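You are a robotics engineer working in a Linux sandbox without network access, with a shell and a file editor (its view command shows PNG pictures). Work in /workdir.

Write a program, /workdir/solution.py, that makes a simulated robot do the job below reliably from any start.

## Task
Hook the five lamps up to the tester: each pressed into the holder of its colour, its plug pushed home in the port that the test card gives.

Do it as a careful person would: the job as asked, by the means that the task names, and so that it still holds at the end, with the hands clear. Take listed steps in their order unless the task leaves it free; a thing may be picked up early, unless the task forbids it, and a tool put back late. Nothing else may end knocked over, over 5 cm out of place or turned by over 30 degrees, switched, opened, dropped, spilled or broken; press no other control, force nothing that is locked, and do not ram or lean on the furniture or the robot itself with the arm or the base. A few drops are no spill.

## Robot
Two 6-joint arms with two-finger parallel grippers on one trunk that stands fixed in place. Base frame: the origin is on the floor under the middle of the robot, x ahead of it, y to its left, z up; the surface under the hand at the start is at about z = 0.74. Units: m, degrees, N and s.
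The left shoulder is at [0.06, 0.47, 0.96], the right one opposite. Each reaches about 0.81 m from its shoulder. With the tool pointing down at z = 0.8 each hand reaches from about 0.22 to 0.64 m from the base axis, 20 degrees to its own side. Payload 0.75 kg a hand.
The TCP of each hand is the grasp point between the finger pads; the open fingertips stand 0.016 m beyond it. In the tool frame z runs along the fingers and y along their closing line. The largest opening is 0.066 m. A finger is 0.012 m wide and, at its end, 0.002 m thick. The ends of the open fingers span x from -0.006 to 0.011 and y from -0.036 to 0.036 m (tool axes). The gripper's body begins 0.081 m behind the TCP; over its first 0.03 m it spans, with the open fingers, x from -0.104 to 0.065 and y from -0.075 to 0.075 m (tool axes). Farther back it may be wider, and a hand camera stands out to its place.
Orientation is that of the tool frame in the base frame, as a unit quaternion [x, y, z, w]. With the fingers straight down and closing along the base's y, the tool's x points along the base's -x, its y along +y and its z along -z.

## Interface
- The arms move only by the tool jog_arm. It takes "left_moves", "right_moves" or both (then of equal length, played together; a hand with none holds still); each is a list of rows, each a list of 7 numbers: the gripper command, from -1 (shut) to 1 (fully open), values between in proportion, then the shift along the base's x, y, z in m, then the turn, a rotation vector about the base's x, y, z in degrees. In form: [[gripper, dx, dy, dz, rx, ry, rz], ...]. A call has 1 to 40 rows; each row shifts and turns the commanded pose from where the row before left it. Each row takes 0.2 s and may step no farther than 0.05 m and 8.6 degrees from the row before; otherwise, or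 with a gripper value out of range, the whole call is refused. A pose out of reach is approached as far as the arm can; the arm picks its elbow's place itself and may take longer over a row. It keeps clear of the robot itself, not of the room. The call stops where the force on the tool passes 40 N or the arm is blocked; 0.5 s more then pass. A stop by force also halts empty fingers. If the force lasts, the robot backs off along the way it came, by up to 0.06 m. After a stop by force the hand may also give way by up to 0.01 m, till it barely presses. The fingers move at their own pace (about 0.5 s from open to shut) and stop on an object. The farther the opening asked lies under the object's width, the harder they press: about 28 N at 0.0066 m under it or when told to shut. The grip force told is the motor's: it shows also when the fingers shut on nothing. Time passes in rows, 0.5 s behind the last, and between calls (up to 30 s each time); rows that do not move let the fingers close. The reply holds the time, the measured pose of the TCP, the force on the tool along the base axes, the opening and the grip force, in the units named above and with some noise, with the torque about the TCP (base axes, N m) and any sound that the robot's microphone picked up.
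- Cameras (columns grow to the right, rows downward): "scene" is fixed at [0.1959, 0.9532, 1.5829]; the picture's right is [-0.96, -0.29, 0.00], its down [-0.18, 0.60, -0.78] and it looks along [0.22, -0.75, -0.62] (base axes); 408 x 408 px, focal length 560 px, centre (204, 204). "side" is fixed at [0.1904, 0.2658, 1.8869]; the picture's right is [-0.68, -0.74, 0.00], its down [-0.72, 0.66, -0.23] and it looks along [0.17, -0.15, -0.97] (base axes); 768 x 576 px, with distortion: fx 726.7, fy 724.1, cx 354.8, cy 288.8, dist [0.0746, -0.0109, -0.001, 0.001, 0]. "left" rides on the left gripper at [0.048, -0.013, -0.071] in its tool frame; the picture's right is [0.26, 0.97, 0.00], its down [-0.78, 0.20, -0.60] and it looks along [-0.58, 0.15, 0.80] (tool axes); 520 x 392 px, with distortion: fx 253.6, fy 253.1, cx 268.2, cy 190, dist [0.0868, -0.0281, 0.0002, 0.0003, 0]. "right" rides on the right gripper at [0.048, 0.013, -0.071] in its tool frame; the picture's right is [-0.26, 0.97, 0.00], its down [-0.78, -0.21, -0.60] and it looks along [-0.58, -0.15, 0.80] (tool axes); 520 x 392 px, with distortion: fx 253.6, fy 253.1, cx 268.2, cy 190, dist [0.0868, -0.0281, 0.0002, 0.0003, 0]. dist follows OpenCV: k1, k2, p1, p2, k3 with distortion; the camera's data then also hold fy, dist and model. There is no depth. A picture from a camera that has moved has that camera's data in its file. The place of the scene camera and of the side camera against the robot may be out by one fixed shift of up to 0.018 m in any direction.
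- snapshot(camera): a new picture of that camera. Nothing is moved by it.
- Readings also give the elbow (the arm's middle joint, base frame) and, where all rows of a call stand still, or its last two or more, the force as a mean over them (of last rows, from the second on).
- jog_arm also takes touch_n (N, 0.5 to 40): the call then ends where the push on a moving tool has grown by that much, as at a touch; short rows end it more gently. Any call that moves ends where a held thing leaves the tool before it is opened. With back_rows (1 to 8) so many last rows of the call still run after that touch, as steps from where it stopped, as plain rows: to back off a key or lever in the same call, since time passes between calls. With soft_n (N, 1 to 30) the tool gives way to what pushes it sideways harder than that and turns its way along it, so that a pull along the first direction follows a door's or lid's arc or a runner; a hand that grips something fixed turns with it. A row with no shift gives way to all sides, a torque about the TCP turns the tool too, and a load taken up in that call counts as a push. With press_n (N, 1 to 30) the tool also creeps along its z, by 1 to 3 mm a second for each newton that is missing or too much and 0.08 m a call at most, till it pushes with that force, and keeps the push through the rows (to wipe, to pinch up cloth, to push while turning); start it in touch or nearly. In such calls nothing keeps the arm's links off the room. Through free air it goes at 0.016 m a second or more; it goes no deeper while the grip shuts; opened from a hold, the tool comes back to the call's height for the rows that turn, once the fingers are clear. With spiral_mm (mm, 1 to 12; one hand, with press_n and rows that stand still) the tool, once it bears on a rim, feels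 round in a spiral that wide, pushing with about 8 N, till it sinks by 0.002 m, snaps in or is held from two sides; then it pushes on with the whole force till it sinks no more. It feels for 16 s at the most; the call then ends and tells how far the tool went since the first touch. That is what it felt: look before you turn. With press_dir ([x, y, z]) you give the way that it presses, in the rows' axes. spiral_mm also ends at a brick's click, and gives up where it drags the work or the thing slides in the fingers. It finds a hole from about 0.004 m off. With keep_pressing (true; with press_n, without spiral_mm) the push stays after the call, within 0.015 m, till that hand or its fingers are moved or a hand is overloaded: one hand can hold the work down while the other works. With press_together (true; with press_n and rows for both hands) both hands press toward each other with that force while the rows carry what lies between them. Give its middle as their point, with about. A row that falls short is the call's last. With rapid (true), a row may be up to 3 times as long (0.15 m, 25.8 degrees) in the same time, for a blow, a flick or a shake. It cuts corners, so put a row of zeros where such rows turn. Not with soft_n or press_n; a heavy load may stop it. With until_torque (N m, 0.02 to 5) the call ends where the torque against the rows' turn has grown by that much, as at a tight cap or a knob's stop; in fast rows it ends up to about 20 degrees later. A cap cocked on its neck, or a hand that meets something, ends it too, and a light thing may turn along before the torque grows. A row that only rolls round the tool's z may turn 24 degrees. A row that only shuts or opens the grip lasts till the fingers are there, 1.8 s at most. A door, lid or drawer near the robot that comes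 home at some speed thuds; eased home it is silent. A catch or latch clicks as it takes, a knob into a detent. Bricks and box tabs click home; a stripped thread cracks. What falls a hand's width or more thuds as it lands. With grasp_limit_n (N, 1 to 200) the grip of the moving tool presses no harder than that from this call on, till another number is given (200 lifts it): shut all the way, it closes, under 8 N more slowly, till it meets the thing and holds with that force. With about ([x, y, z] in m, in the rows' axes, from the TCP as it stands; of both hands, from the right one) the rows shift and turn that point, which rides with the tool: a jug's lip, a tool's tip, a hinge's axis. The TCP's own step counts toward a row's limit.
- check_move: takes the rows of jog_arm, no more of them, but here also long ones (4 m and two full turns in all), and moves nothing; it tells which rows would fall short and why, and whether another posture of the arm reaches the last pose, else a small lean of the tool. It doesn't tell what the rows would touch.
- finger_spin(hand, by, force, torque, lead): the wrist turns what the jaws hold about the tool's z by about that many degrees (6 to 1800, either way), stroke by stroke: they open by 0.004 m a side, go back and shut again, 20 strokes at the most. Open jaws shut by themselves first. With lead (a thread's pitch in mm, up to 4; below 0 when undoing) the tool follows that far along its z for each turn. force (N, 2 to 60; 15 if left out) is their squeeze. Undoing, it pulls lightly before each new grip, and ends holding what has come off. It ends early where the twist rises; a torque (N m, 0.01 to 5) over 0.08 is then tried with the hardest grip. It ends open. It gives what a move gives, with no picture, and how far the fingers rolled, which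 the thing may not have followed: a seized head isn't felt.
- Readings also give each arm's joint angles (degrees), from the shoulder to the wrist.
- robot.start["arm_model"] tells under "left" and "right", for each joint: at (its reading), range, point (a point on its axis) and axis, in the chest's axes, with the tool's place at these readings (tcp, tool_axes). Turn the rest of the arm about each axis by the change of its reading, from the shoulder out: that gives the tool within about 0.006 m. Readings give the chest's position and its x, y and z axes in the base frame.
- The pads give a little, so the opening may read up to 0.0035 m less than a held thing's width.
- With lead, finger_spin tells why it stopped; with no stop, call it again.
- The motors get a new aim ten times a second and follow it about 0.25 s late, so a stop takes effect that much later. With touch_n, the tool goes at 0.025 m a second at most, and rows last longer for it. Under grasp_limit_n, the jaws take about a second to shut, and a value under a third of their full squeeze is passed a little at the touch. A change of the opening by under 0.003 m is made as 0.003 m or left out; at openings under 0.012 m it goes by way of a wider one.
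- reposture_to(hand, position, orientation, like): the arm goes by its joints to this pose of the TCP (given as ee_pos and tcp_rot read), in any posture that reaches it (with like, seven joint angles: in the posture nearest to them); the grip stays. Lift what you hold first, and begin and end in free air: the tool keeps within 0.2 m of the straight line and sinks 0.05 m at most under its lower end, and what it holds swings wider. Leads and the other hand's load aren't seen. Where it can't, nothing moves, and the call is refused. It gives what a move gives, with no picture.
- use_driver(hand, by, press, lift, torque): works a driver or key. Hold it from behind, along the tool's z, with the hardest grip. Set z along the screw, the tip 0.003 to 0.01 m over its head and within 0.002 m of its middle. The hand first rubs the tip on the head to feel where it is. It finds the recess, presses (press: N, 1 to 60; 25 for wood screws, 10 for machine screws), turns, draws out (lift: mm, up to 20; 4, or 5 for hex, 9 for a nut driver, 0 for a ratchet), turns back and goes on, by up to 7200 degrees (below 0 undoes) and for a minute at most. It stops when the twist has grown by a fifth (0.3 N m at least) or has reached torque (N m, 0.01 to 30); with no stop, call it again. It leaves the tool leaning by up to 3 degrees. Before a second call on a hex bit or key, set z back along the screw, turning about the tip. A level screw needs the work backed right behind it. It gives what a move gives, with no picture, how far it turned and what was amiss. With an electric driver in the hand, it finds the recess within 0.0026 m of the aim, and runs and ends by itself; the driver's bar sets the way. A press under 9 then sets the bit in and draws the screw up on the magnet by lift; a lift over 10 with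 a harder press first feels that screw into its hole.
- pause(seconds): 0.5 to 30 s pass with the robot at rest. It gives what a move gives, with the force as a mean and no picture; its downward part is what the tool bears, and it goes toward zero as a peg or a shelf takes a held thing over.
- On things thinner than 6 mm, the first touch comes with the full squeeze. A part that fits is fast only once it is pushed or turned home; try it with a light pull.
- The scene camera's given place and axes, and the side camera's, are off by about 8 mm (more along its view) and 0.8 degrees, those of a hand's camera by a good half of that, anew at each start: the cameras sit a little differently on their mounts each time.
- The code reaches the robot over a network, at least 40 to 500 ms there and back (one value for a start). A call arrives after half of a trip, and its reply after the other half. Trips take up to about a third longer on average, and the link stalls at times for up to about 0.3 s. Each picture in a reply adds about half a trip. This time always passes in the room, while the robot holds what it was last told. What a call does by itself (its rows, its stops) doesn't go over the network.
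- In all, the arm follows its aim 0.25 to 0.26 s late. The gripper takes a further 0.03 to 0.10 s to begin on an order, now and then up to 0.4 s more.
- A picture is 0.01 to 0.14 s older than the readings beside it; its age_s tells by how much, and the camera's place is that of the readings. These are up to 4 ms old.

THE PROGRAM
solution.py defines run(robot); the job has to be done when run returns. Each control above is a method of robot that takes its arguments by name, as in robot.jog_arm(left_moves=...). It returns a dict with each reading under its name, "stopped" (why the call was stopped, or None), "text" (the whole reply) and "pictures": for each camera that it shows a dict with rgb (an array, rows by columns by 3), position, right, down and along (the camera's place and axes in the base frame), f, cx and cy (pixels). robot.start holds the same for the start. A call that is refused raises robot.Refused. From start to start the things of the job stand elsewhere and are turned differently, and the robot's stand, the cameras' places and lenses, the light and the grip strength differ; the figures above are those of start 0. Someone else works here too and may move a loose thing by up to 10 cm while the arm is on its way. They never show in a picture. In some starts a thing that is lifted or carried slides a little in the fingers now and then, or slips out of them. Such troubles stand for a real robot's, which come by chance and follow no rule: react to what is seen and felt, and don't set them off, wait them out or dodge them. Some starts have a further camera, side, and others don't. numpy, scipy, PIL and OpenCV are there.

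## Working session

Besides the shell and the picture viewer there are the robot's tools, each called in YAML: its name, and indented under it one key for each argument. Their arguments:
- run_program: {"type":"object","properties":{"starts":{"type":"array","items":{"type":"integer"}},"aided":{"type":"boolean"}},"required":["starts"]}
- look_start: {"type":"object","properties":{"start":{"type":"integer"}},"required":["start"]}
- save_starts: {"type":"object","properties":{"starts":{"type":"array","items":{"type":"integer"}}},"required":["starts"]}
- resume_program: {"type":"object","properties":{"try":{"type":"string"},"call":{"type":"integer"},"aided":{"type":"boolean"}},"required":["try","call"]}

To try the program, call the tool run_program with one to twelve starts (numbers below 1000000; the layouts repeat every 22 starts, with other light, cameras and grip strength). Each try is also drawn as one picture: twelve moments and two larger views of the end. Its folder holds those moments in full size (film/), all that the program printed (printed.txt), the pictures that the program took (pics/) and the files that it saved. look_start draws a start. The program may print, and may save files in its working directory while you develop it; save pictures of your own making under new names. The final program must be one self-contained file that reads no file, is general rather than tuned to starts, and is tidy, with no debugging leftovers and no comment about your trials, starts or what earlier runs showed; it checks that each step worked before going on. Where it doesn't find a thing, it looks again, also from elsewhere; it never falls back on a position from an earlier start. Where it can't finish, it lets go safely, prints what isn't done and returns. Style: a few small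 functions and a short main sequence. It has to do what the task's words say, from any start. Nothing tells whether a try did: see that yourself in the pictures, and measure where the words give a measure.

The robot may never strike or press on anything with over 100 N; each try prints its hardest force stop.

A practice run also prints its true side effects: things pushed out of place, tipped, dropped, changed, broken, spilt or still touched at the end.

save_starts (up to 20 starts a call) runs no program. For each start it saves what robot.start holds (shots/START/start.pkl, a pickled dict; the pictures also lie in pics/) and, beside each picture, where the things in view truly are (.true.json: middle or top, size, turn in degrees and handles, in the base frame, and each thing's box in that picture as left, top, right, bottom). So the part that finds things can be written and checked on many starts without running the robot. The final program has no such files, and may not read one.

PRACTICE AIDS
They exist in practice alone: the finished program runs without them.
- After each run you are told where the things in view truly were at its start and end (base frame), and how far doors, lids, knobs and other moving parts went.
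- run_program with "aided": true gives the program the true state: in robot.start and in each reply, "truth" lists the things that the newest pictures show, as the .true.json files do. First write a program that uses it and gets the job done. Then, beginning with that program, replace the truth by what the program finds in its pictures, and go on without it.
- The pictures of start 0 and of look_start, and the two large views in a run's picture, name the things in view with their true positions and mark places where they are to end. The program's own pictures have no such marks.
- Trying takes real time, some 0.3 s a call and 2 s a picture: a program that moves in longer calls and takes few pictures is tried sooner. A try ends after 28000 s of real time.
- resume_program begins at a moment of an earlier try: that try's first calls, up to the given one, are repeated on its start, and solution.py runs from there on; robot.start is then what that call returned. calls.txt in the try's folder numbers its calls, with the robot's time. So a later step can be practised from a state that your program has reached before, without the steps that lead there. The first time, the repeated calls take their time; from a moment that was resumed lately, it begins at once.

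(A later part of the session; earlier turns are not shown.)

```bash
cd /workdir; ls; ls w; wc -l w/p*.py; cat solution.py
```

```text
pics
runs
shots
solution.py
start0
w
w_old5
w_old6
w_old7
__pycache__
build.py
cands.pkl
cands2.pkl
core.py
core_old.py
dev.py
dev_old.py
ed.py
fit0.py
fits.pkl
front.npy
gt.pkl
hull.pkl
kin.py
lg.py
lint.py
lk.py
log.txt
ls.py
lz.py
m1.png
m19.png
m2.png
m3.png
m41.png
masks.pkl
mont.py
mounts.pkl
off.py
old.py
p1_see.py
p2_card.py
p3_arm.py
p4_job.py
shape.py
t10.py
t11.py
t12.py
t13.py
t14.py
t15.py
t16.py
t17.py
t18.py
t19.py
t2.py
t20.py
t21.py
t22.py
t23.py
t24.py
t25.py
t26.py
t27.py
t28.py
t29.py
t3.py
t30.py
t31.py
t32.py
t33.py
t34.py
t35.py
t36.py
t37.py
t38.py
t39.py
t4.py
t40.py
t41.py
t42.py
t43.py
t44.py
t45.py
t46.py
t47.py
t48.py
t49.py
t5.py
t50.py
t51.py
t52.py
t53.py
t54.py
t55.py
t56.py
t57.py
t6.py
t7.py
t8.py
t9.py
top.npy
tr.py
v.py
vv.py
  450 w/p1_see.py
   73 w/p2_card.py
  158 w/p3_arm.py
  558 w/p4_job.py
 1239 total
import sys; sys.path.insert(0,'/workdir/w')
import dev
from dev import *
def body(robot):
    job=dev.resume(robot,'030_start10/state_286.pkl'); h0=Job.hover
    job.plugs['red'].pose=pose([.377,-.256,.746])
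    def hover(j,spot,off,arms):
        a=h0(j,spot,off,arms)
        if off[2]==0:
            p=robot.snapshot(camera='scene')['pictures']['scene']; cv2.imwrite(f'scene{S.calls}.png',p['rgb'][...,::-1]); t=S.truth.get('red lamp plug',{})
            say('TELL',np.round(spot,2),ps(a.pose),np.degrees(a.joints).round(),t.get('centre'),t.get('tilt'))
        return a
    Job.hover=hover
    for c in ('red','orange'):
        job.mount(job.lamps[c]); job.mount(job.plugs[c])
    job.check()
def run(robot): dev.main(robot,body)
```

```bash
cd /workdir; cat w/p1_see.py
```

```text
"""Hooks five lamps up to the tester: each lamp into the holder of its colour, then its plug into the port on the card.

Everything is found with the hand cameras and measured anew by the hand that works on it, because the arms'
readings are only good locally. Poses are 4 x 4 matrices in the base frame. A lamp's or plug's own frame has
its origin where the pin leaves the body, and the pin points along x; a socket's frame is that of the thing at home in it.
"""
import contextlib
import itertools

import cv2
import numpy as np
from scipy.optimize import linear_sum_assignment
from scipy.spatial.transform import Rotation

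X, Y, Z = np.eye(3)
inv, norm = np.linalg.inv, np.linalg.norm

TABLE, RACK_TOP, TESTER_TOP, CLEAR = 0.74, 0.762, 0.795, 0.91
PITCH, LEAD = 0.048, 0.35
PAINT = {'orange': np.array([245, 150, 35.]), 'red': np.array([200, 40, 40.]), 'white': np.array([225, 232, 235.]),
         'blue': np.array([40, 90, 215.]), 'green': np.array([40, 160, 70.])}
PALEST = {'orange': 0.58, 'red': 0.4, 'blue': 0.48, 'green': 0.3}
CASE, DARK, ANY = np.array([85, 98, 118.]), -np.ones(3), np.zeros(3)
FINGER_HULLS = [np.array(corners) / 1000 for corners in (
    [[9.5, -1, 17], [-3, -1, 17], [9.5, 3, 17], [-25, 6.5, -52], [17, 25, -32], [3.5, 9.5, -68]],
    [[x, y, z] for x, z in ((20, -61.5), (26.5, -50.5), (23.5, -42.5), (16, -38)) for y in (16, 29)],
    [[22, 5.8, -30], [18, 30.5, -38], [14, 34, -107], [22, 9.8, -79], [-55, 7.5, -65]])]


# ---------------------------------------------------------------- geometry

def pose(p=(0, 0, 0), R=np.eye(3)):
    M = np.eye(4)
    M[:3, :3], M[:3, 3] = R, p
    return M


def turn(axes, *degrees):
    return pose(R=Rotation.from_euler(axes, np.squeeze(degrees), degrees=True).as_matrix())


def nudge(x):
    return pose(x[:3], Rotation.from_rotvec(x[3:]).as_matrix())


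def gap(A, B):
    """The shift and the rotation vector (base axes) that lead from pose A to pose B."""
    return np.r_[B[:3, 3] - A[:3, 3], Rotation.from_matrix(B[:3, :3] @ A[:3, :3].T).as_rotvec()]


def apart(A, B):
    return norm(A[:3, 3] - B[:3, 3])


def place(M, points):
    return np.asarray(points) @ M[:3, :3].T + M[:3, 3]


def unit(v):
    return v / np.maximum(norm(v, axis=-1, keepdims=True), 1e-12)


def heading(v):
    return np.degrees(np.arctan2(v[1], v[0]))


def grid(*axes):
    return np.stack(np.meshgrid(*axes, indexing='ij'), -1)


def ramp(value, zero, one):
    return np.clip((value - zero) / (one - zero), 0, 1)


def leaning(yaw, tilt):
    """A tool that points down, with its tip tilted towards the heading yaw and its camera behind."""
    return turn('ZY', yaw, 180 - tilt)


def back(distance):
    return pose(-distance * Z)


def pointing(p, axis):
    """The pose at p whose x lies along the axis and whose y is level."""
    side = unit(np.cross(Z if abs(axis[2]) < 0.7 else X, axis))
    return pose(p, np.c_[axis, side, np.cross(axis, side)])


# ---------------------------------------------------------------- pictures

def sample(image, uv):
    flat = np.ascontiguousarray(uv, np.float32).reshape(-1, 2)
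    rows = np.resize(flat, (len(flat) // 1000 + 1, 1000, 2))
    values = cv2.remap(image, rows, None, cv2.INTER_LINEAR, borderMode=cv2.BORDER_REPLICATE)
    return values.reshape(-1, *image.shape[2:])[:len(flat)].reshape(uv.shape[:-1] + image.shape[2:])


def tint(colour):
    return ANY if colour == 'white' else PAINT[colour] - PAINT[colour].mean()


def likeness(rgb, colour):
    """How much colours look like a paint or like the tester's 'case', from 0 to 1."""
    grey = rgb.mean(-1)
    hue = rgb - grey[..., None]
    richness = norm(hue, axis=-1) / (grey + 5)
    if colour == 'case':
        return ramp((rgb[..., 2] - rgb[..., 0]) / (grey + 5), -0.03, 0.07) * ramp(richness, 0.55, 0.4) * ramp(grey, 160, 135) * ramp(grey, 40, 60)
    if colour == 'white':
        return ramp(richness, 0.25, 0.15) * ramp(grey, 110, 150)
    return ramp(unit(hue) @ unit(tint(colour)), 0.9, 0.96) * ramp(richness - PALEST[colour], 0, 0.2)


def camera_of(picture):
    return pose(picture['position'], Rotation.from_matrix(np.c_[picture['right'], picture['down'], picture['along']]).as_matrix())


class View:
    """A hand camera's picture, with the camera's pose and the part of it that the fingers leave free."""

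    def __init__(self, picture, camera):
        self.rgb = cv2.GaussianBlur(picture['rgb'].astype(np.float32), (0, 0), 0.7)
        self.camera, self.eye = camera, camera[:3, 3]
        self.f = np.array([picture['f'], picture.get('fy', picture['f'])])
        self.centre = np.array([picture['cx'], picture['cy']])
        self.dist = np.array(picture.get('dist', np.zeros(5)), float)
        self.free = np.ones(self.rgb.shape[:2], np.float32)
        self.free[:3] = self.free[-3:] = self.free[:, :3] = self.free[:, -3:] = 0

    def project(self, points):
        P = place(inv(self.camera), points)
        xy = P[..., :2] / np.maximum(P[..., 2:], 0.005)
        r2 = np.minimum((xy ** 2).sum(-1, keepdims=True), 2.5)
        k1, k2, p1, p2 = self.dist[:4]
        return (xy * (1 + k1 * r2 + k2 * r2 ** 2 + 2 * (xy @ [[p2], [p1]])) + r2 * [p2, p1]) * self.f + self.centre

    def hide(self, corners):
        cv2.fillConvexPoly(self.free, cv2.convexHull(self.project(corners).round().astype(np.int32)), 0)

    def expose(self):
        self.rgb *= np.clip(190 / np.percentile(self.rgb.mean(2)[self.free > 0], 88), 0.6, 1.6)

    def shows(self, colour):
        """The likeness of each pixel to a colour; hidden ones get a low value."""
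        return np.where(self.free > 0, likeness(self.rgb, colour), 0.2).astype(np.float32)

    def marks(self):
        """How much each pixel stands out from its surroundings; hidden ones get a middling value."""
        return np.where(self.free > 0, ramp(norm(self.rgb - cv2.blur(self.rgb, (31, 31)), axis=2), 15, 50), 0.4).astype(np.float32)

    def at(self, image, points):
        return sample(image, self.project(points))


# ---------------------------------------------------------------- fitting outlines

def edge(points, outward, contrast):
    """Outline samples: place, direction, outward direction, and the colour inside less that outside."""
    n = len(points) - 1
    return np.c_[(points[1:] + points[:-1]) / 2, unit(np.diff(points, axis=0)), np.broadcast_to(outward, (n, 3)), np.tile(unit(contrast), (n, 1))]


def line(a, b, outward, n, contrast):
    return edge(np.linspace(a, b, n + 1), outward, contrast)


def arc(centre, radius, a, b, n, contrast, span=180, outward=None):
    t = np.radians(np.linspace(-span, span, n + 1))
    d = np.outer(np.cos(t), a) + np.outer(np.sin(t), b)
    return edge(centre + radius / np.cos((t[1] - t[0]) / 2) * d, d[1:] + d[:-1] if outward is None else outward, contrast)


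def outline(view, model, M):
    """The samples of a model at pose M, with their pixels, their normals and whether they are in sight."""
    E = model(place(inv(M), view.eye))
    uv, along, out = (view.project(place(M, E[:, :3] + d)) for d in (0, 1e-4 * E[:, 3:6], 1e-4 * E[:, 6:9]))
    n = unit((along - uv)[:, ::-1] * [1, -1])
    n *= np.where((n * (out - uv)).sum(1) < 0, -1, 1)[:, None]
    return E, uv, n, sample(view.free, uv) > 0.9


def strength(step, contrast):
    """How well a step in colour suits an edge's contrast; a contrast of zero is suited by any step."""
    return np.where(contrast.any(-1), (step * contrast).sum(-1), norm(3 * step - 2 * step.mean(-1, keepdims=True), axis=-1))


def search(view, model, guess, sigma):
    """The rough pose, as a nudge of the guess, at which the model's outline shows the most contrast."""
    rng = np.random.default_rng(0)
    x, spread = np.zeros(6), np.diag(sigma ** 2)
    shade = np.log(view.rgb + 15) * 60
    size = norm(sigma[:3]) * view.f[0] / max(apart(view.camera, guess), 0.05)
    for reach in np.geomspace(np.clip(size / 2, 3, 12), 2, 5):
        E, _, n, _ = outline(view, model, guess @ nudge(x))
        xs = rng.multivariate_normal(x, spread, 800)
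        uv = view.project(place(guess, E[:, :3] @ Rotation.from_rotvec(xs[:, 3:]).as_matrix().transpose(0, 2, 1) + xs[:, None, :3]))
        score = sum(np.clip(strength(sample(shade, uv - k * n) - sample(shade, uv + k * n), E[:, 9:]), -20, 60) for k in (reach, reach / 3))
        best = xs[np.argsort(-(score * sample(view.free, uv)).sum(1))[:40]]
        x, spread = best[:15].mean(0), 1.5 * np.cov(best.T)
    return x


def nearest_edges(view, uv, n, contrast, reach):
    """How far along its normal each sample's edge lies in the picture (pixels), and how steep it is."""
    s = np.arange(-reach - 1, reach + 1.01, 0.5)
    profile = sample(view.rgb, uv[:, None] + s[:, None] * n[:, None])
    slope = strength(profile[:, :-2] - profile[:, 2:], contrast[:, None]) * np.maximum(130 / (profile.mean((1, 2)) + 20), 1)[:, None]
    a, b, c = slope[:, :-2], slope[:, 1:-1], slope[:, 2:]
    merit = np.where((b >= a) & (b > c), np.minimum(b, 40) * np.exp(-0.5 * (s[2:-2] / reach) ** 2), 0)
    k, i = np.arange(len(uv)), merit.argmax(1)
    a, b, c = a[k, i], b[k, i], c[k, i]
    return s[2:-2][i] + 0.25 * (a - c) / np.minimum(a - 2 * b + c, -1e-6), b * (merit.max(1) > 0)


def refine(view, model, guess, sigma, x):
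    """Draws the outline to the nearest edges. Gives the nudge and how many samples found theirs, of how many in sight."""
    for reach in (5, 3, 2, 2):
        E, uv, n, seen = outline(view, model, guess @ nudge(x))
        offset, slope = nearest_edges(view, uv, n, E[:, 9:], reach)
        found = uv + offset[:, None] * n
        trust = np.minimum(slope / 25, 1) * (seen & (slope > 5))

        def miss(x):
            return ((view.project(place(guess @ nudge(x), E[:, :3])) - found) * n).sum(1)

        J = (np.stack([miss(x + d) for d in 1e-5 * np.eye(6)], 1) - miss(x)[:, None]) / 1e-5
        for _ in range(3):
            r = miss(x)
            w = 2 * trust / (1 + (3.5 * r / reach) ** 2)
            x = x - np.linalg.solve(J.T @ (J * w[:, None]) + np.diag(sigma ** -2), J.T @ (w * r) + x / sigma ** 2)
    return x, int(((trust > 0) & (abs(miss(x)) < 1.2)).sum()), int(seen.sum())


def fit(view, model, guess, sigma, least=0.5):
    """Lays a model's outline on the picture's edges; sigma is the doubt about the guess (mm and degrees, in its own axes).
    Gives the pose, or None if less than the least share of the outline finds an edge, and that share."""
    sigma = np.r_[np.divide(sigma[:3], 1000), np.radians(sigma[3:])]

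    def best(*starts):
        return max((refine(view, model, guess, sigma, x) for x in starts), key=lambda result: result[1] - norm(result[0] / sigma) ** 2)
    x = best(np.zeros(6), search(view, model, guess, sigma))[0]
    nearer = 0.07 * np.r_[place(inv(guess), view.eye) - x[:3], 0, 0, 0]
    x, hits, seen = best(x, x + nearer, x - nearer)
    return guess @ nudge(x) if hits >= max(least * seen, 20) else None, hits / (seen + 5)


def finger_model(opening, origin):
    parts = []
    for s in (-1, 1):
        a, b = np.array([[0.0085, s * (opening / 2 + 0.0006), 0.016], [-0.0016, s * (opening / 2 + 0.0003), 0.0152]]) - origin
        parts += [line(a, b, [0, -s, 1], 8, DARK), line(a, a + [0.0059, s * 0.0136, -0.03], X, 25, DARK),
                  line(b, b + [-0.018, s * 0.005, -0.05], [-1, -s, 0], 25, DARK)]
    return lambda eye: np.vstack(parts)


# ---------------------------------------------------------------- the tester

def holder(k):
    """The k-th holder from the left in the tester's frame: the middle of its top, x to its back and y to the left."""
    return pose([0, (2 - k) * PITCH, 0.0016]) @ turn('Y', 90)


def port(k):
    return pose([-0.0565, (2 - k) * PITCH, -0.0288])


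def lettering(middle, up, left, right, n):
    """The outline of a block of light print: its two sides and, with n samples each, its top and bottom."""
    sides = [line(middle + y * Y - 0.8 * up, middle + y * Y + 0.8 * up, s * Y, 5, -DARK) for y, s in ((left, 1), (right, -1))]
    return sides + [line(middle + left * Y + s * up, middle + right * Y + s * up, s * up, n, -DARK) for s in (-1, 1)]


def tester_model(colours, in_the_way):
    """The tester's outline, less what is hidden behind some balls (middle and radius, in the tester's frame)."""
    top = [line([-0.056, -0.125, -0.0542], [-0.056, 0.125, -0.0542], [-1, 0, -1], 60, DARK),
           line([0.0544, -0.125, -0.001], [0.0544, 0.125, -0.001], [1, 0, 1], 30, DARK)]
    front = []
    for k, colour in enumerate(colours):
        middle, narrow = (2 - k) * PITCH * Y, 0.0012 * (k == 0)
        top += [arc(middle, 0.01805, X, Y, 28, PAINT[colour] - CASE), arc(middle + 0.0004 * Z, 0.00425, X, Y, 8, DARK)]
        top += lettering(middle - 0.0423 * X, 0.009 * X, 0.005 - 2.2 * narrow, 1.2 * narrow - 0.0045, 2)
        front += [arc(place(port(k), 0.0011 * X), radius, Y, Z, 12, shade) for radius, shade in ((0.00296, DARK), (0.00416, -DARK))]
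        for word in ((0.0171 - narrow, -0.006 - narrow, 6), (-0.0108 - narrow, narrow / 2 - 0.0163, 1)):
            front += lettering(middle + [-0.0554, 0, -0.0096], 0.0058 * Z, *word)

    def model(eye):
        ends = [line([-0.05, s * 0.1292, -0.001], [0.05, s * 0.1292, -0.001], s * Y, 12, DARK) for s in (-1, 1) if s * eye[1] < 0.12]
        ends += [line([-0.054, s * 0.129, -0.005], [-0.054, s * 0.129, -0.046], s * Y, 12, DARK) for s in (-1, 1) if s * eye[1] < 0.12 and eye[0] < -0.08]
        E = np.vstack(top + ends + (front if eye[0] < -0.1 and eye[2] < 0.15 else []))
        for middle, radius in in_the_way:
            E = E[norm(np.cross(unit(E[:, :3] - eye), middle - eye), axis=1) > radius]
        return E
    return model


def disc_points(k):
    return arc(holder(k)[:3, 3], 0.013, X, Y, 6, ANY)[:, :3]


def spot_tester(view, colours=None):
    """The pose at which five discs in a row show on the case, and their colours; None if there is none."""
    paints = {colour: view.shows(colour) for colour in PAINT}
    discs = [paints[colour] for colour in colours] if colours else [np.max(list(paints.values()), 0)] * 5
    case, between = view.shows('case'), grid([-0.017, 0.017], PITCH * np.arange(-2.5, 3), [0]).reshape(-1, 3)
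    spots = grid(np.arange(0.28, 0.72, 0.004), np.arange(-0.36, 0.36, 0.004), TESTER_TOP + np.array([-0.01, 0, 0.01])).reshape(-1, 1, 3)
    spots = spots[view.at(cv2.blur(case, (25, 25)), spots)[:, 0] > 0.15]
    best, M = 0.25, None
    for yaw in range(-45, 46, 3) if len(spots) else ():
        R = turn('Z', yaw)
        rings = np.array([view.at(discs[k], spots + place(R, disc_points(k))).mean(1) for k in range(5)])
        score = np.sqrt(rings.mean(0) * rings.min(0)) * view.at(case, spots + place(R, between)).mean(1)
        if score.max() > best:
            best, M = score.max(), pose(spots[score.argmax(), 0]) @ R
    if M is None or colours:
        return M, colours
    match = np.array([[view.at(paints[colour], place(M, disc_points(k))).mean() for colour in PAINT] for k in range(5)])
    rows, order = linear_sum_assignment(-match)
    return (M, [list(PAINT)[i] for i in order]) if match[rows, order].min() > 0.45 else (None, None)


# ---------------------------------------------------------------- lamps and plugs

class Thing:
    """A lamp or a plug. PAINTED, BLACK and their surroundings are points with z towards the camera."""

    def __init__(self, colour):
        self.colour, self.name = colour, f'{colour} {type(self).__name__.lower()}'
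        self.pose = self.seat = self.home = None
        self.handled = self.snapped = self.done = False

    def at_home(self):
        """Whether its pin is in the right socket, however deep."""
        return self.seat is not None and apart(self.seat, self.home) < 0.001

    def balls(self):
        """Its body as a row of balls (middle and radius) in the tester's frame, if it sits in a socket."""
        return [] if self.seat is None else [(place(self.seat, x * X), 0.6 * self.WIDTH) for x in np.arange(-0.003, -0.028, -0.008)]

    def box(self, M):
        """The room that it takes up at pose M, with a plug's stiff end of lead: the pose of the middle and the half sizes."""
        return M @ pose(-self.LENGTH / 2 * X), np.array([self.LENGTH, self.WIDTH, self.WIDTH]) / 2

    def looks(self, view, spots, axis, paint):
        """How well the picture suits this thing with its painted part at each of the spots."""
        towards = view.eye - spots
        up = unit(towards - np.outer(towards @ axis, axis))
        frames = np.stack([np.broadcast_to(axis, up.shape), np.cross(up, axis), up], 1)

        def values(image, points):
            return view.at(image, spots[:, None] + (points - self.MIDDLE).reshape(-1, 3) @ frames)
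        painted, beside = values(view.rgb, self.PAINTED).mean(1, keepdims=True), values(view.rgb, self.BY_PAINTED)
        distinct = ramp(norm(beside - painted, axis=2), 10, 30) * ramp(beside.max(2), 40, 70)
        dark = ramp(values(view.rgb, self.BLACK).mean((1, 2)) / (values(view.rgb, self.BY_BLACK).mean((1, 2)) + 1), 0.85, 0.3)
        alike = values(paint, self.PAINTED).mean(1) - 0.8 * (self.colour != 'white') * values(paint, self.BY_PAINTED).mean(1)
        return np.maximum(alike, 0) ** 2 * distinct.mean(1) ** 2 * dark * values(view.free, self.BLACK).min(1)

    def candidates(self, view, allowed):
        """The likeliest poses of this thing in the picture, with their scores, best first."""
        paint, grey, found = view.shows(self.colour), view.rgb.mean(2), []
        black = ((grey < 0.6 * cv2.blur(grey, (31, 31))) * view.free).astype(np.float32)
        for level, axes in self.RESTS:
            spots = grid(np.arange(0.15, 0.75, 0.002), np.arange(-0.58, 0.58, 0.002), [level])[:, :, 0]
            by_black = cv2.dilate(view.at(black, spots), np.ones((23, 23))) > 0.5
            spots = spots[by_black & (view.at(cv2.blur(paint, (3, 3)), spots) > 0.7)]
            spots = spots[allowed(spots, level)]
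            if len(spots):
                scores = np.array([self.looks(view, spots, axis, paint) for axis in axes])
                for _ in range(3):
                    a, i = np.unravel_index(scores.argmax(), scores.shape)
                    found.append((scores[a, i], pointing(spots[i], axes[a]) @ pose(-self.MIDDLE)))
                    scores[:, norm(spots - spots[i], axis=1) < 0.02] = 0
        return sorted((item for item in found if item[0] > 0.2), key=lambda item: -item[0])

    def measure(self, view, guess, sigma):
        """This thing's pose near the guess, or None if its outline or its colour doesn't show there, and how sure that is (about 1 is sure)."""
        M, share = fit(view, self.model, guess, sigma)
        if M is not None:
            skin = self.MIDDLE + 0.4 * self.WIDTH * unit(place(inv(M), view.eye) * [0, 1, 1]) + np.outer([-0.006, -0.002, 0.002], X)
            if likeness(view.at(view.rgb, place(M, skin)) * 1.3, self.colour).max() > 0.3:
                return M, share + 0.4 * self.looks(view, place(M, [self.MIDDLE]), M[:3, 0], view.shows(self.colour))[0]
        return None, 0

    def grip(self, angle, lying):
        """The tool's pose in this thing's frame, with the pads on its axis, or as much higher as the table demands."""
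        G = pose(self.STATION * X) @ leaning(0, angle) @ pose([-0.0025, 0, -0.01])
        up = np.sign(np.cos(np.radians(angle)))
        lowest = (up * place(G, [[0.011, 0, 0.018], [-0.006, 0, 0.018]])[:, 2]).min()
        return pose(lying * up * max(0.002 - self.WIDTH / 2 - lowest, 0) * Z) @ G


LEVEL_AXES = [turn('Z', yaw)[:3, 0] for yaw in range(0, 360, 12)]


class Lamp(Thing):
    WIDTH, LENGTH, PIN, ENTERED, STATION, OPENING, BEST_AIM = 0.021, 0.038, 0.0137, 0.0045, -0.017, 0.045, [0, -0.7]
    ANGLES = {110: 0.15, 115: 0, 120: 0, 125: 0.03, 130: 0.08, 135: 0.15, 140: 0.25, 145: 0.4, 150: 0.6, 165: 50, 180: 50, 195: 50}
    MIDDLE = -0.029 * X
    PAINTED = grid([-0.033, -0.028], [-0.004, 0, 0.004], [0.005])
    BY_PAINTED = np.r_[grid([-0.034, -0.027], [-0.016, 0.016], [0]).reshape(-1, 3), [[-0.047, 0, 0]]]
    BLACK = grid([-0.015, -0.009, -0.004], [-0.006, 0, 0.006], [0.009])
    BY_BLACK = grid([-0.015, -0.006], [-0.016, 0.016], [0])
    RESTS = [(RACK_TOP + 0.029, [-Z]), (TESTER_TOP + 0.029, [-Z]), (TABLE + 0.0105, LEVEL_AXES), (TESTER_TOP + 0.0105, LEVEL_AXES)]

    def model(self, eye):
        body, dome, neck, crown = 0.0102, 0.00955, -0.02255 * X, -0.02755 * X
        a = unit(eye * [0, 1, 1])
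        b, half = np.cross(a, X), np.arccos(min(body / norm(eye[1:]), 1))
        parts = [arc(0 * X, body, a, b, 20, DARK, np.degrees(half), a + X), arc(neck, dome, a, b, 20, PAINT[self.colour], np.degrees(half), a + X)]
        for s in (-1, 1):
            d = a * np.cos(half) + s * b * np.sin(half)
            parts += [line(body * d, body * d + neck, d, 12, DARK), line(dome * d + neck, dome * d + crown, d, 4, tint(self.colour))]
        if eye[0] > 0.02:
            parts += [line(0.002 * X + 0.003 * d, 0.012 * X + 0.003 * d, d, 8, ANY) for d in (b, -b)]
            parts[0] = arc(0 * X, body, -a, b, 20, DARK, 180 - np.degrees(half))
        e = eye - crown
        k = min(dome / norm(e), 0.9)
        return np.vstack(parts + [arc(crown + k * k * e, dome * np.sqrt(1 - k * k), np.cross(unit(e), b), b, 24, tint(self.colour), 85)])


class Plug(Thing):
    WIDTH, LENGTH, PIN, ENTERED, STATION, OPENING, BEST_AIM = 0.012, 0.05, 0.009, 0.0022, -0.017, 0.027, [0, 0.3]
    ANGLES = {20: 0.2, 25: 0.03, 30: 0, 35: 0.2, 40: 0.6, 10: 50, 0: 50, -15: 50, 170: 50, 180: 50, 195: 50, 210: 50}
    MIDDLE = -0.013 * X
    PAINTED = grid([-0.021, -0.016, -0.01, -0.005], [-0.003, 0.003], [0.004])
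    BY_PAINTED = np.r_[grid([-0.02, -0.013, -0.006], [-0.013, 0.013], [0]).reshape(-1, 3), [[0.015, 0, 0], [0.019, 0, 0]]]
    BLACK = np.r_[grid([-0.031, -0.034], [-0.0015, 0.0015], [0.001]).reshape(-1, 3), [[-0.039, 0, 0], [-0.043, 0, 0]]]
    BY_BLACK = grid([-0.04, -0.033], [-0.009, 0.009], [0])
    RESTS = [(TABLE + 0.006, LEVEL_AXES), (TESTER_TOP + 0.006, LEVEL_AXES)]

    def model(self, eye):
        half, rounding, pin = np.array([0.0114, 0.0044, 0.0044]), 0.0015, 0.00225
        eye, parts = eye - self.MIDDLE, []
        for d, corner in itertools.product(np.eye(3), itertools.product((-1, 1), repeat=3)):
            if d @ corner > 0 and (1 - d) @ (eye * corner > half) == 1:
                middle = (1 - d) * corner * half
                out = unit(np.cross(d, eye - middle))
                middle += rounding * out * np.sign(out @ middle)
                parts.append(line(middle - half * d, middle + half * d, middle, 16 if d[0] else 7, tint(self.colour)))
        up = unit(eye * [0, 1, 1])
        side = np.cross(X, up)
        for d in (side, -side):
            parts += [line(-0.013 * X + 0.0039 * d, -0.023 * X + 0.0025 * d, d, 10, DARK), line(0.013 * X + pin * d, 0.0205 * X + pin * d, d, 6, ANY)]
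        parts.append(arc(0.0205 * X, pin, np.cross(unit(eye - 0.0205 * X), side), side, 6, ANY, 80))
        if eye[0] < -0.013:
            parts.append(arc(-0.013 * X, 0.0039, up, side, 10, -PAINT[self.colour], 80, up + X))
        E = np.vstack(parts)
        spans = np.sort((np.array([-half, half])[:, None] - eye) / (E[:, :3] - eye + 1e-12), axis=0)
        E[:, :3] += self.MIDDLE
        return E[spans[0].max(1) > np.minimum(spans[1].min(1), 1)]
```

```bash
cd /workdir; cat w/p2_card.py w/p3_arm.py
```

```text
# ---------------------------------------------------------------- the card

DIGITS = """
..####  .####.  .####.  ...##.  ######
######  ##..##  ##..##  ..###.  ##....
######  ##..##  ##..##  ..###.  ##....
...###  ....##  ....##  .####.  #####.
...###  ...###  ..###.  .#.##.  ##..##
...###  ..###.  ....##  ##.##.  ....##
...###  .###..  ##..##  ######  ##..##
...###  ###...  ##..##  ######  ##..##
...###  ######  .####.  ...##.  .####.
"""


def card_face(view, tester, yaw):
    """The picture as if taken square on to a card that leans behind the tester, a pixel to the millimetre, and where it is not hidden."""
    M = pose([tester[0, 3] + 0.135, tester[1, 3], TABLE]) @ turn('ZY', yaw, 30)
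    uv = view.project(place(M, grid([0], np.arange(0.4, -0.4, -0.001), np.arange(0.4, -0.08, -0.001))[0].swapaxes(0, 1)))
    return sample(view.rgb, uv), sample(view.free, uv) > 0.9


def blobs(mask):
    _, labels, stats, middles = cv2.connectedComponentsWithStats(mask.astype(np.uint8))
    return [(*stats[i], middles[i], labels[y:y + h, x:x + w] == i) for i, (x, y, w, h, area) in enumerate(stats) if i and area > 40]


def column_error(points, rows):
    """How far points are from standing in these rows of an evenly spaced column, as a share of the spacing."""
    slope, start = np.polyfit(rows, points, 1)
    return norm(points - start - np.outer(rows, slope), axis=1).max() / norm(slope) if 30 < slope[1] < 90 and abs(slope[0]) < 0.6 * slope[1] else 1


def read_dots(face, seen):
    """The colours of the rows from the top down, or None. The white dot is told by the place that the others leave for it."""
    paper, dots = (likeness(face * 1.3, 'white') > 0.5) | ~seen, []
    for colour in PALEST:
        rounds = [(middle, colour) for x, y, w, h, area, middle, _ in blobs((likeness(face, colour) > 0.5) & seen)
                  if 15 < min(w, h) and max(w, h) < 65 and area > 0.65 * w * h and paper[[y, y, y + h - 1, y + h - 1], [x, x + w - 1] * 2].sum() > 2]
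        dots += rounds[:1]
    if len(dots) < 4:
        return None
    dots.sort(key=lambda dot: dot[0][1])
    points, colours = np.array([dot[0] for dot in dots]), [dot[1] for dot in dots]
    for white in range(5):
        rows = np.delete(np.arange(5), white)
        x, y = np.polyval(np.polyfit(rows, points, 1), white).round().astype(int)
        patch = np.s_[max(y - 8, 0):y + 9, max(x - 8, 0):x + 9]
        if column_error(points, rows) < 0.15 and paper[patch].mean() > 0.9:
            return colours[:white] + ['white'] + colours[white:] if seen[patch].any() else None


def read_digits(face, seen):
    """How sure the reading is, and the port numbers from the top down: the last glyph of each row, matched with the digits."""
    grey = face.mean(2)
    ink = (grey < 0.55 * cv2.blur(cv2.dilate(grey, np.ones((31, 31))), (15, 15))) | ~seen
    shapes = np.array([[[c == '#' for c in word] for word in row.split()] for row in DIGITS.strip().split('\n')], np.float32).swapaxes(0, 1)
    shapes = unit((shapes - shapes.mean((1, 2), keepdims=True)).reshape(5, -1))
    glyphs = []
    for x, y, w, h, _, middle, mask in blobs(ink):
        band = ink[y + h // 4:y + h - h // 4]
        if 15 < h < 55 and 0.2 * h < w < 0.9 * h and x > h and band[:, x - h:x].mean() > 0.1 and not band[:, x + w:x + w + h // 3].any():
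            small = cv2.resize(mask.astype(np.float32), (6, 9), interpolation=cv2.INTER_AREA).ravel()
            glyphs.append((np.array([x + w, y + h / 2]), shapes @ unit(small - small.mean())))
    best = (0, None)
    for five in itertools.combinations(sorted(sorted(glyphs, key=lambda g: -g[1].max())[:12], key=lambda g: g[0][1]), 5):
        if column_error(np.array([g[0] for g in five]), np.arange(5)) < 0.2:
            match = np.array([g[1] for g in five])
            rows, digits = linear_sum_assignment(-match)
            best = max(best, (match[rows, digits].min(), list(digits)), key=lambda item: item[0])
    return best


# ---------------------------------------------------------------- the arms

class Setback(Exception):
    """A step that did not go as planned."""


def split(step, stride=0.03):
    n = int(max(norm(step[:3]) / stride, np.degrees(norm(step[3:])) / 8.4)) + 1
    return [step / n] * n


class Arm:
    JOINTS = [0, 1, 3, 4, 5, 6]
    LOW, HIGH = np.array([[-170, -95, 20, -150, 12, -165], [170, 62, 168, 150, 120, 165]])
    PLAY = np.radians([0.9, 2.2, 1.1])                  # how far friction lets a big joint's aim go to and fro without moving it
    GIVE = np.radians([0.5, 0.32, 0.38, 3, 0.65, 3])    # how far each joint gives for one N m

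    def __init__(self, robot, side):
        self.robot, self.side = robot, side
        model, chest = robot.start['arm_model'][side], np.array(robot.start['chest position'])
        self.zero = np.radians(model['at'])[self.JOINTS]
        self.points, self.axes = np.array(model['point'])[self.JOINTS] + chest, unit(np.array(model['axis'])[self.JOINTS])
        self.tool = pose(model['tcp'] + chest, Rotation.from_matrix(np.transpose(model['tool_axes'])).as_matrix())
        self.shoulder = self.points[1]
        self.grip, self.held, self.snapped, self.push, self.other = 1.0, None, False, 0 * X, None
        self.note(robot.start)
        self.mount = inv(self.pose) @ camera_of(robot.start['pictures'][side])
        self.true_mount = None
        self.rest = pose([0.3, 1.1 * self.shoulder[1], 1.0]) @ leaning(0, 0)

    def note(self, reply):
        def get(name):
            return np.array(reply[f'{self.side}_{name}'])
        self.pose = pose(get('ee_pos'), Rotation.from_quat(get('tcp_rot')).as_matrix())
        self.joints, self.opening = np.radians(get('joint angles'))[self.JOINTS], float(get('opening'))
        self.force = get('ft_force')
        self.snapped |= 'snap' in str(reply.get('heard'))

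    def forward(self, q):
        """The tool's pose at these joint angles, and how it moves with each of them."""
        M, axes, points = np.eye(4), [], []
        for axis, point, R in zip(self.axes, self.points, Rotation.from_rotvec(self.axes * (q - self.zero)[:, None]).as_matrix()):
            axes.append(M[:3, :3] @ axis)
            points.append(place(M, point))
            M = M @ pose(point - R @ point, R)
        M = M @ self.tool
        return M, np.r_[np.cross(axes, M[:3, 3] - np.array(points)).T, np.transpose(axes)]

    def jacobian(self):
        return self.forward(self.joints)[1]

    def solve(self, tools):
        """The joint angles for each of some tool poses, with the elbow up and the wrist bent down."""
        elbow, wrist = self.points[2], self.points[4]
        a, b = norm(elbow - self.shoulder), norm(wrist - elbow)

        def angles(d):
            r = np.clip(norm(d, axis=1), abs(a - b) + 0.001, a + b - 1e-9)
            return np.c_[np.arctan2(d[:, 1], d[:, 0]) * np.sign(self.axes[0, 2]),
                         -np.arcsin(unit(d)[:, 2]) - np.arccos((a * a + r * r - b * b) / (2 * a * r)), -np.arccos((a * a + b * b - r * r) / (2 * a * b))]
        turns = angles((tools @ inv(self.tool) @ np.r_[wrist, 1])[:, :3] - self.shoulder) - angles(wrist[None] - self.shoulder)
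        R = Rotation.from_rotvec(turns[:, :1] * self.axes[0]) * Rotation.from_rotvec(turns[:, 1:] @ self.axes[1:3])
        straight, J = self.forward(np.r_[self.zero[:3], 0, 0, 0])
        F = np.c_[J[3:, 3:5], np.cross(J[3:, 3], J[3:, 4])]
        return np.c_[self.zero[:3] + turns, Rotation.from_matrix(F.T @ R.inv().as_matrix() @ tools[:, :3, :3] @ straight[:3, :3].T @ F).as_euler('XYX')]

    def strain(self, tools):
        """A cost for each tool pose that grows towards the joints' limits and the singular postures; 1 at the edge of what works."""
        q = np.degrees(self.solve(tools))
        return np.exp(np.minimum(-np.minimum(q - self.LOW, self.HIGH - q) / 10, 5)).sum(1)

    def jog(self, steps):
        """Moves the aim by these steps: shifts, or shifts and turns."""
        rows = [[self.grip, *map(float, np.r_[step[:3], np.degrees(step[3:]), np.zeros(6 - len(step))])] for step in steps]
        for first in range(0, len(rows), 40):
            reply = self.robot.jog_arm(**{self.side + '_moves': rows[first:first + 40]})
            self.note(reply)
            self.other.note(reply)
            if reply['stopped']:
                self.push = self.other.push = 0 * X
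                raise Setback(f'the {self.side} arm was stopped')

    def go(self, target, within=0.01):
        for _ in range(3):
            step = gap(self.pose, target)
            if norm(step[:3]) > within or np.degrees(norm(step[3:])) > 4:
                self.jog(split(step))

    def run_up(self, way, straight):
        """Shifts that take up the play of each big joint in the sense in which it turns along the way, and then go straight along it."""
        turns = inv(self.jacobian())[:3, :3]
        rate = turns @ way
        sweep = np.linalg.solve(turns, np.sign(rate) * np.maximum(self.PLAY - straight * abs(rate), 0.004 * abs(rate)))
        return [share * sweep for share in (0.5, 0.3, 0.2)] + split(straight * way, 0.005)

    def step(self, step, run_up):
        """Makes a step by way of a run-up. After the same run-up the joints' friction leaves the tool the same way off its aim."""
        self.jog(split(step - np.r_[sum(run_up), np.zeros(len(step) - 3)]) + [0 * X] + run_up)

    def land(self, target, run_up, within):
        """Goes to a pose with some precision, or to just above what is in the way. Small turns are left out, because the arm makes them in jumps."""
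        for attempt in range(4):
            step, height = gap(self.pose, target), self.pose[2, 3]
            turned = np.degrees(norm(step[3:])) > 1.5
            if turned or norm(step[:3]) > within:
                self.step(step if turned else step[:3], run_up)
                if attempt and step[2] < -0.0015 and abs(self.pose[2, 3] - height) < 0.0004:
                    self.step((0.001 - 2 * step[2]) * Z, run_up)
                    break
        return apart(self.pose, target)

    def travel(self, target, within=0.015):
        """Goes to a pose above the things, turning as even joint motion would, which keeps the wrist from flipping."""
        up, over = (pose(max(CLEAR - M[2, 3], 0) * Z) @ M for M in (self.pose, target))
        start, end = self.solve(np.array([up, over]))
        way, swing = over[:3, 3] - up[:3, 3], np.degrees(abs(end - start))
        shares = np.linspace(0, 1, int(max(norm(way) / 0.03, swing.sum() / 14, swing.max() / 8)) + 2)[1:-1]
        path = [self.pose, up, *(pose(up[:3, 3] + t * way, self.forward(start + t * (end - start))[0][:3, :3]) for t in shares), over, target]
        self.jog([row for step in map(gap, path, path[1:]) if step.any() for row in split(step)])
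        self.go(target, within)

    def bear(self, push, shift=0 * X, then=()):
        """Pushes straight with this force, by aiming as far beyond the tool as the joints give under it."""
        tool, J = self.forward(self.joints)
        old, new = (gap(tool, self.forward(self.joints + self.GIVE * (force @ J[:3]))[0]) for force in (self.push, push))
        self.push = push
        self.jog([*split(new - old + np.r_[shift, 0, 0, 0], 0.006), *then])

    def boxes(self):
        """The room that the hand takes up, as boxes."""
        return [(self.pose @ pose([0, 0, -0.03]), [0.02, 0.035, 0.045]), (self.pose @ pose([-0.02, 0, -0.11]), [0.09, 0.078, 0.035]),
                (self.pose @ back(0.18), [0.045, 0.045, 0.07])]

    def set_opening(self, opening):
        grip = float(np.clip(opening / 0.033 - 1, -1, 1))
        if grip != self.grip:
            self.grip = grip
            self.jog([np.zeros(6)])

    def look(self):
        picture = self.robot.snapshot(camera=self.side)['pictures'][self.side]
        self.pose = camera_of(picture) @ inv(self.mount)
        if self.true_mount is None:
            self.calibrate(View(picture, camera_of(picture)))
        view = View(picture, self.pose @ (self.mount if self.true_mount is None else self.true_mount))
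        for side, hull in itertools.product((-1, 1), FINGER_HULLS):
            view.hide(place(self.pose, (hull + [0, self.opening / 2, 0]) * [1, side, 1]))
        view.expose()
        return view

    def calibrate(self, view):
        """Finds where the camera truly sits on the gripper, from where the fingers show."""
        pivot = pose(self.mount[:3, 3])
        fingers, _ = fit(view, finger_model(self.opening, pivot[:3, 3]), self.pose @ pivot, [5, 5, 5, 0.25, 0.25, 0.25], 0.7)
        if fingers is not None:
            self.true_mount = pivot @ inv(fingers) @ view.camera
```

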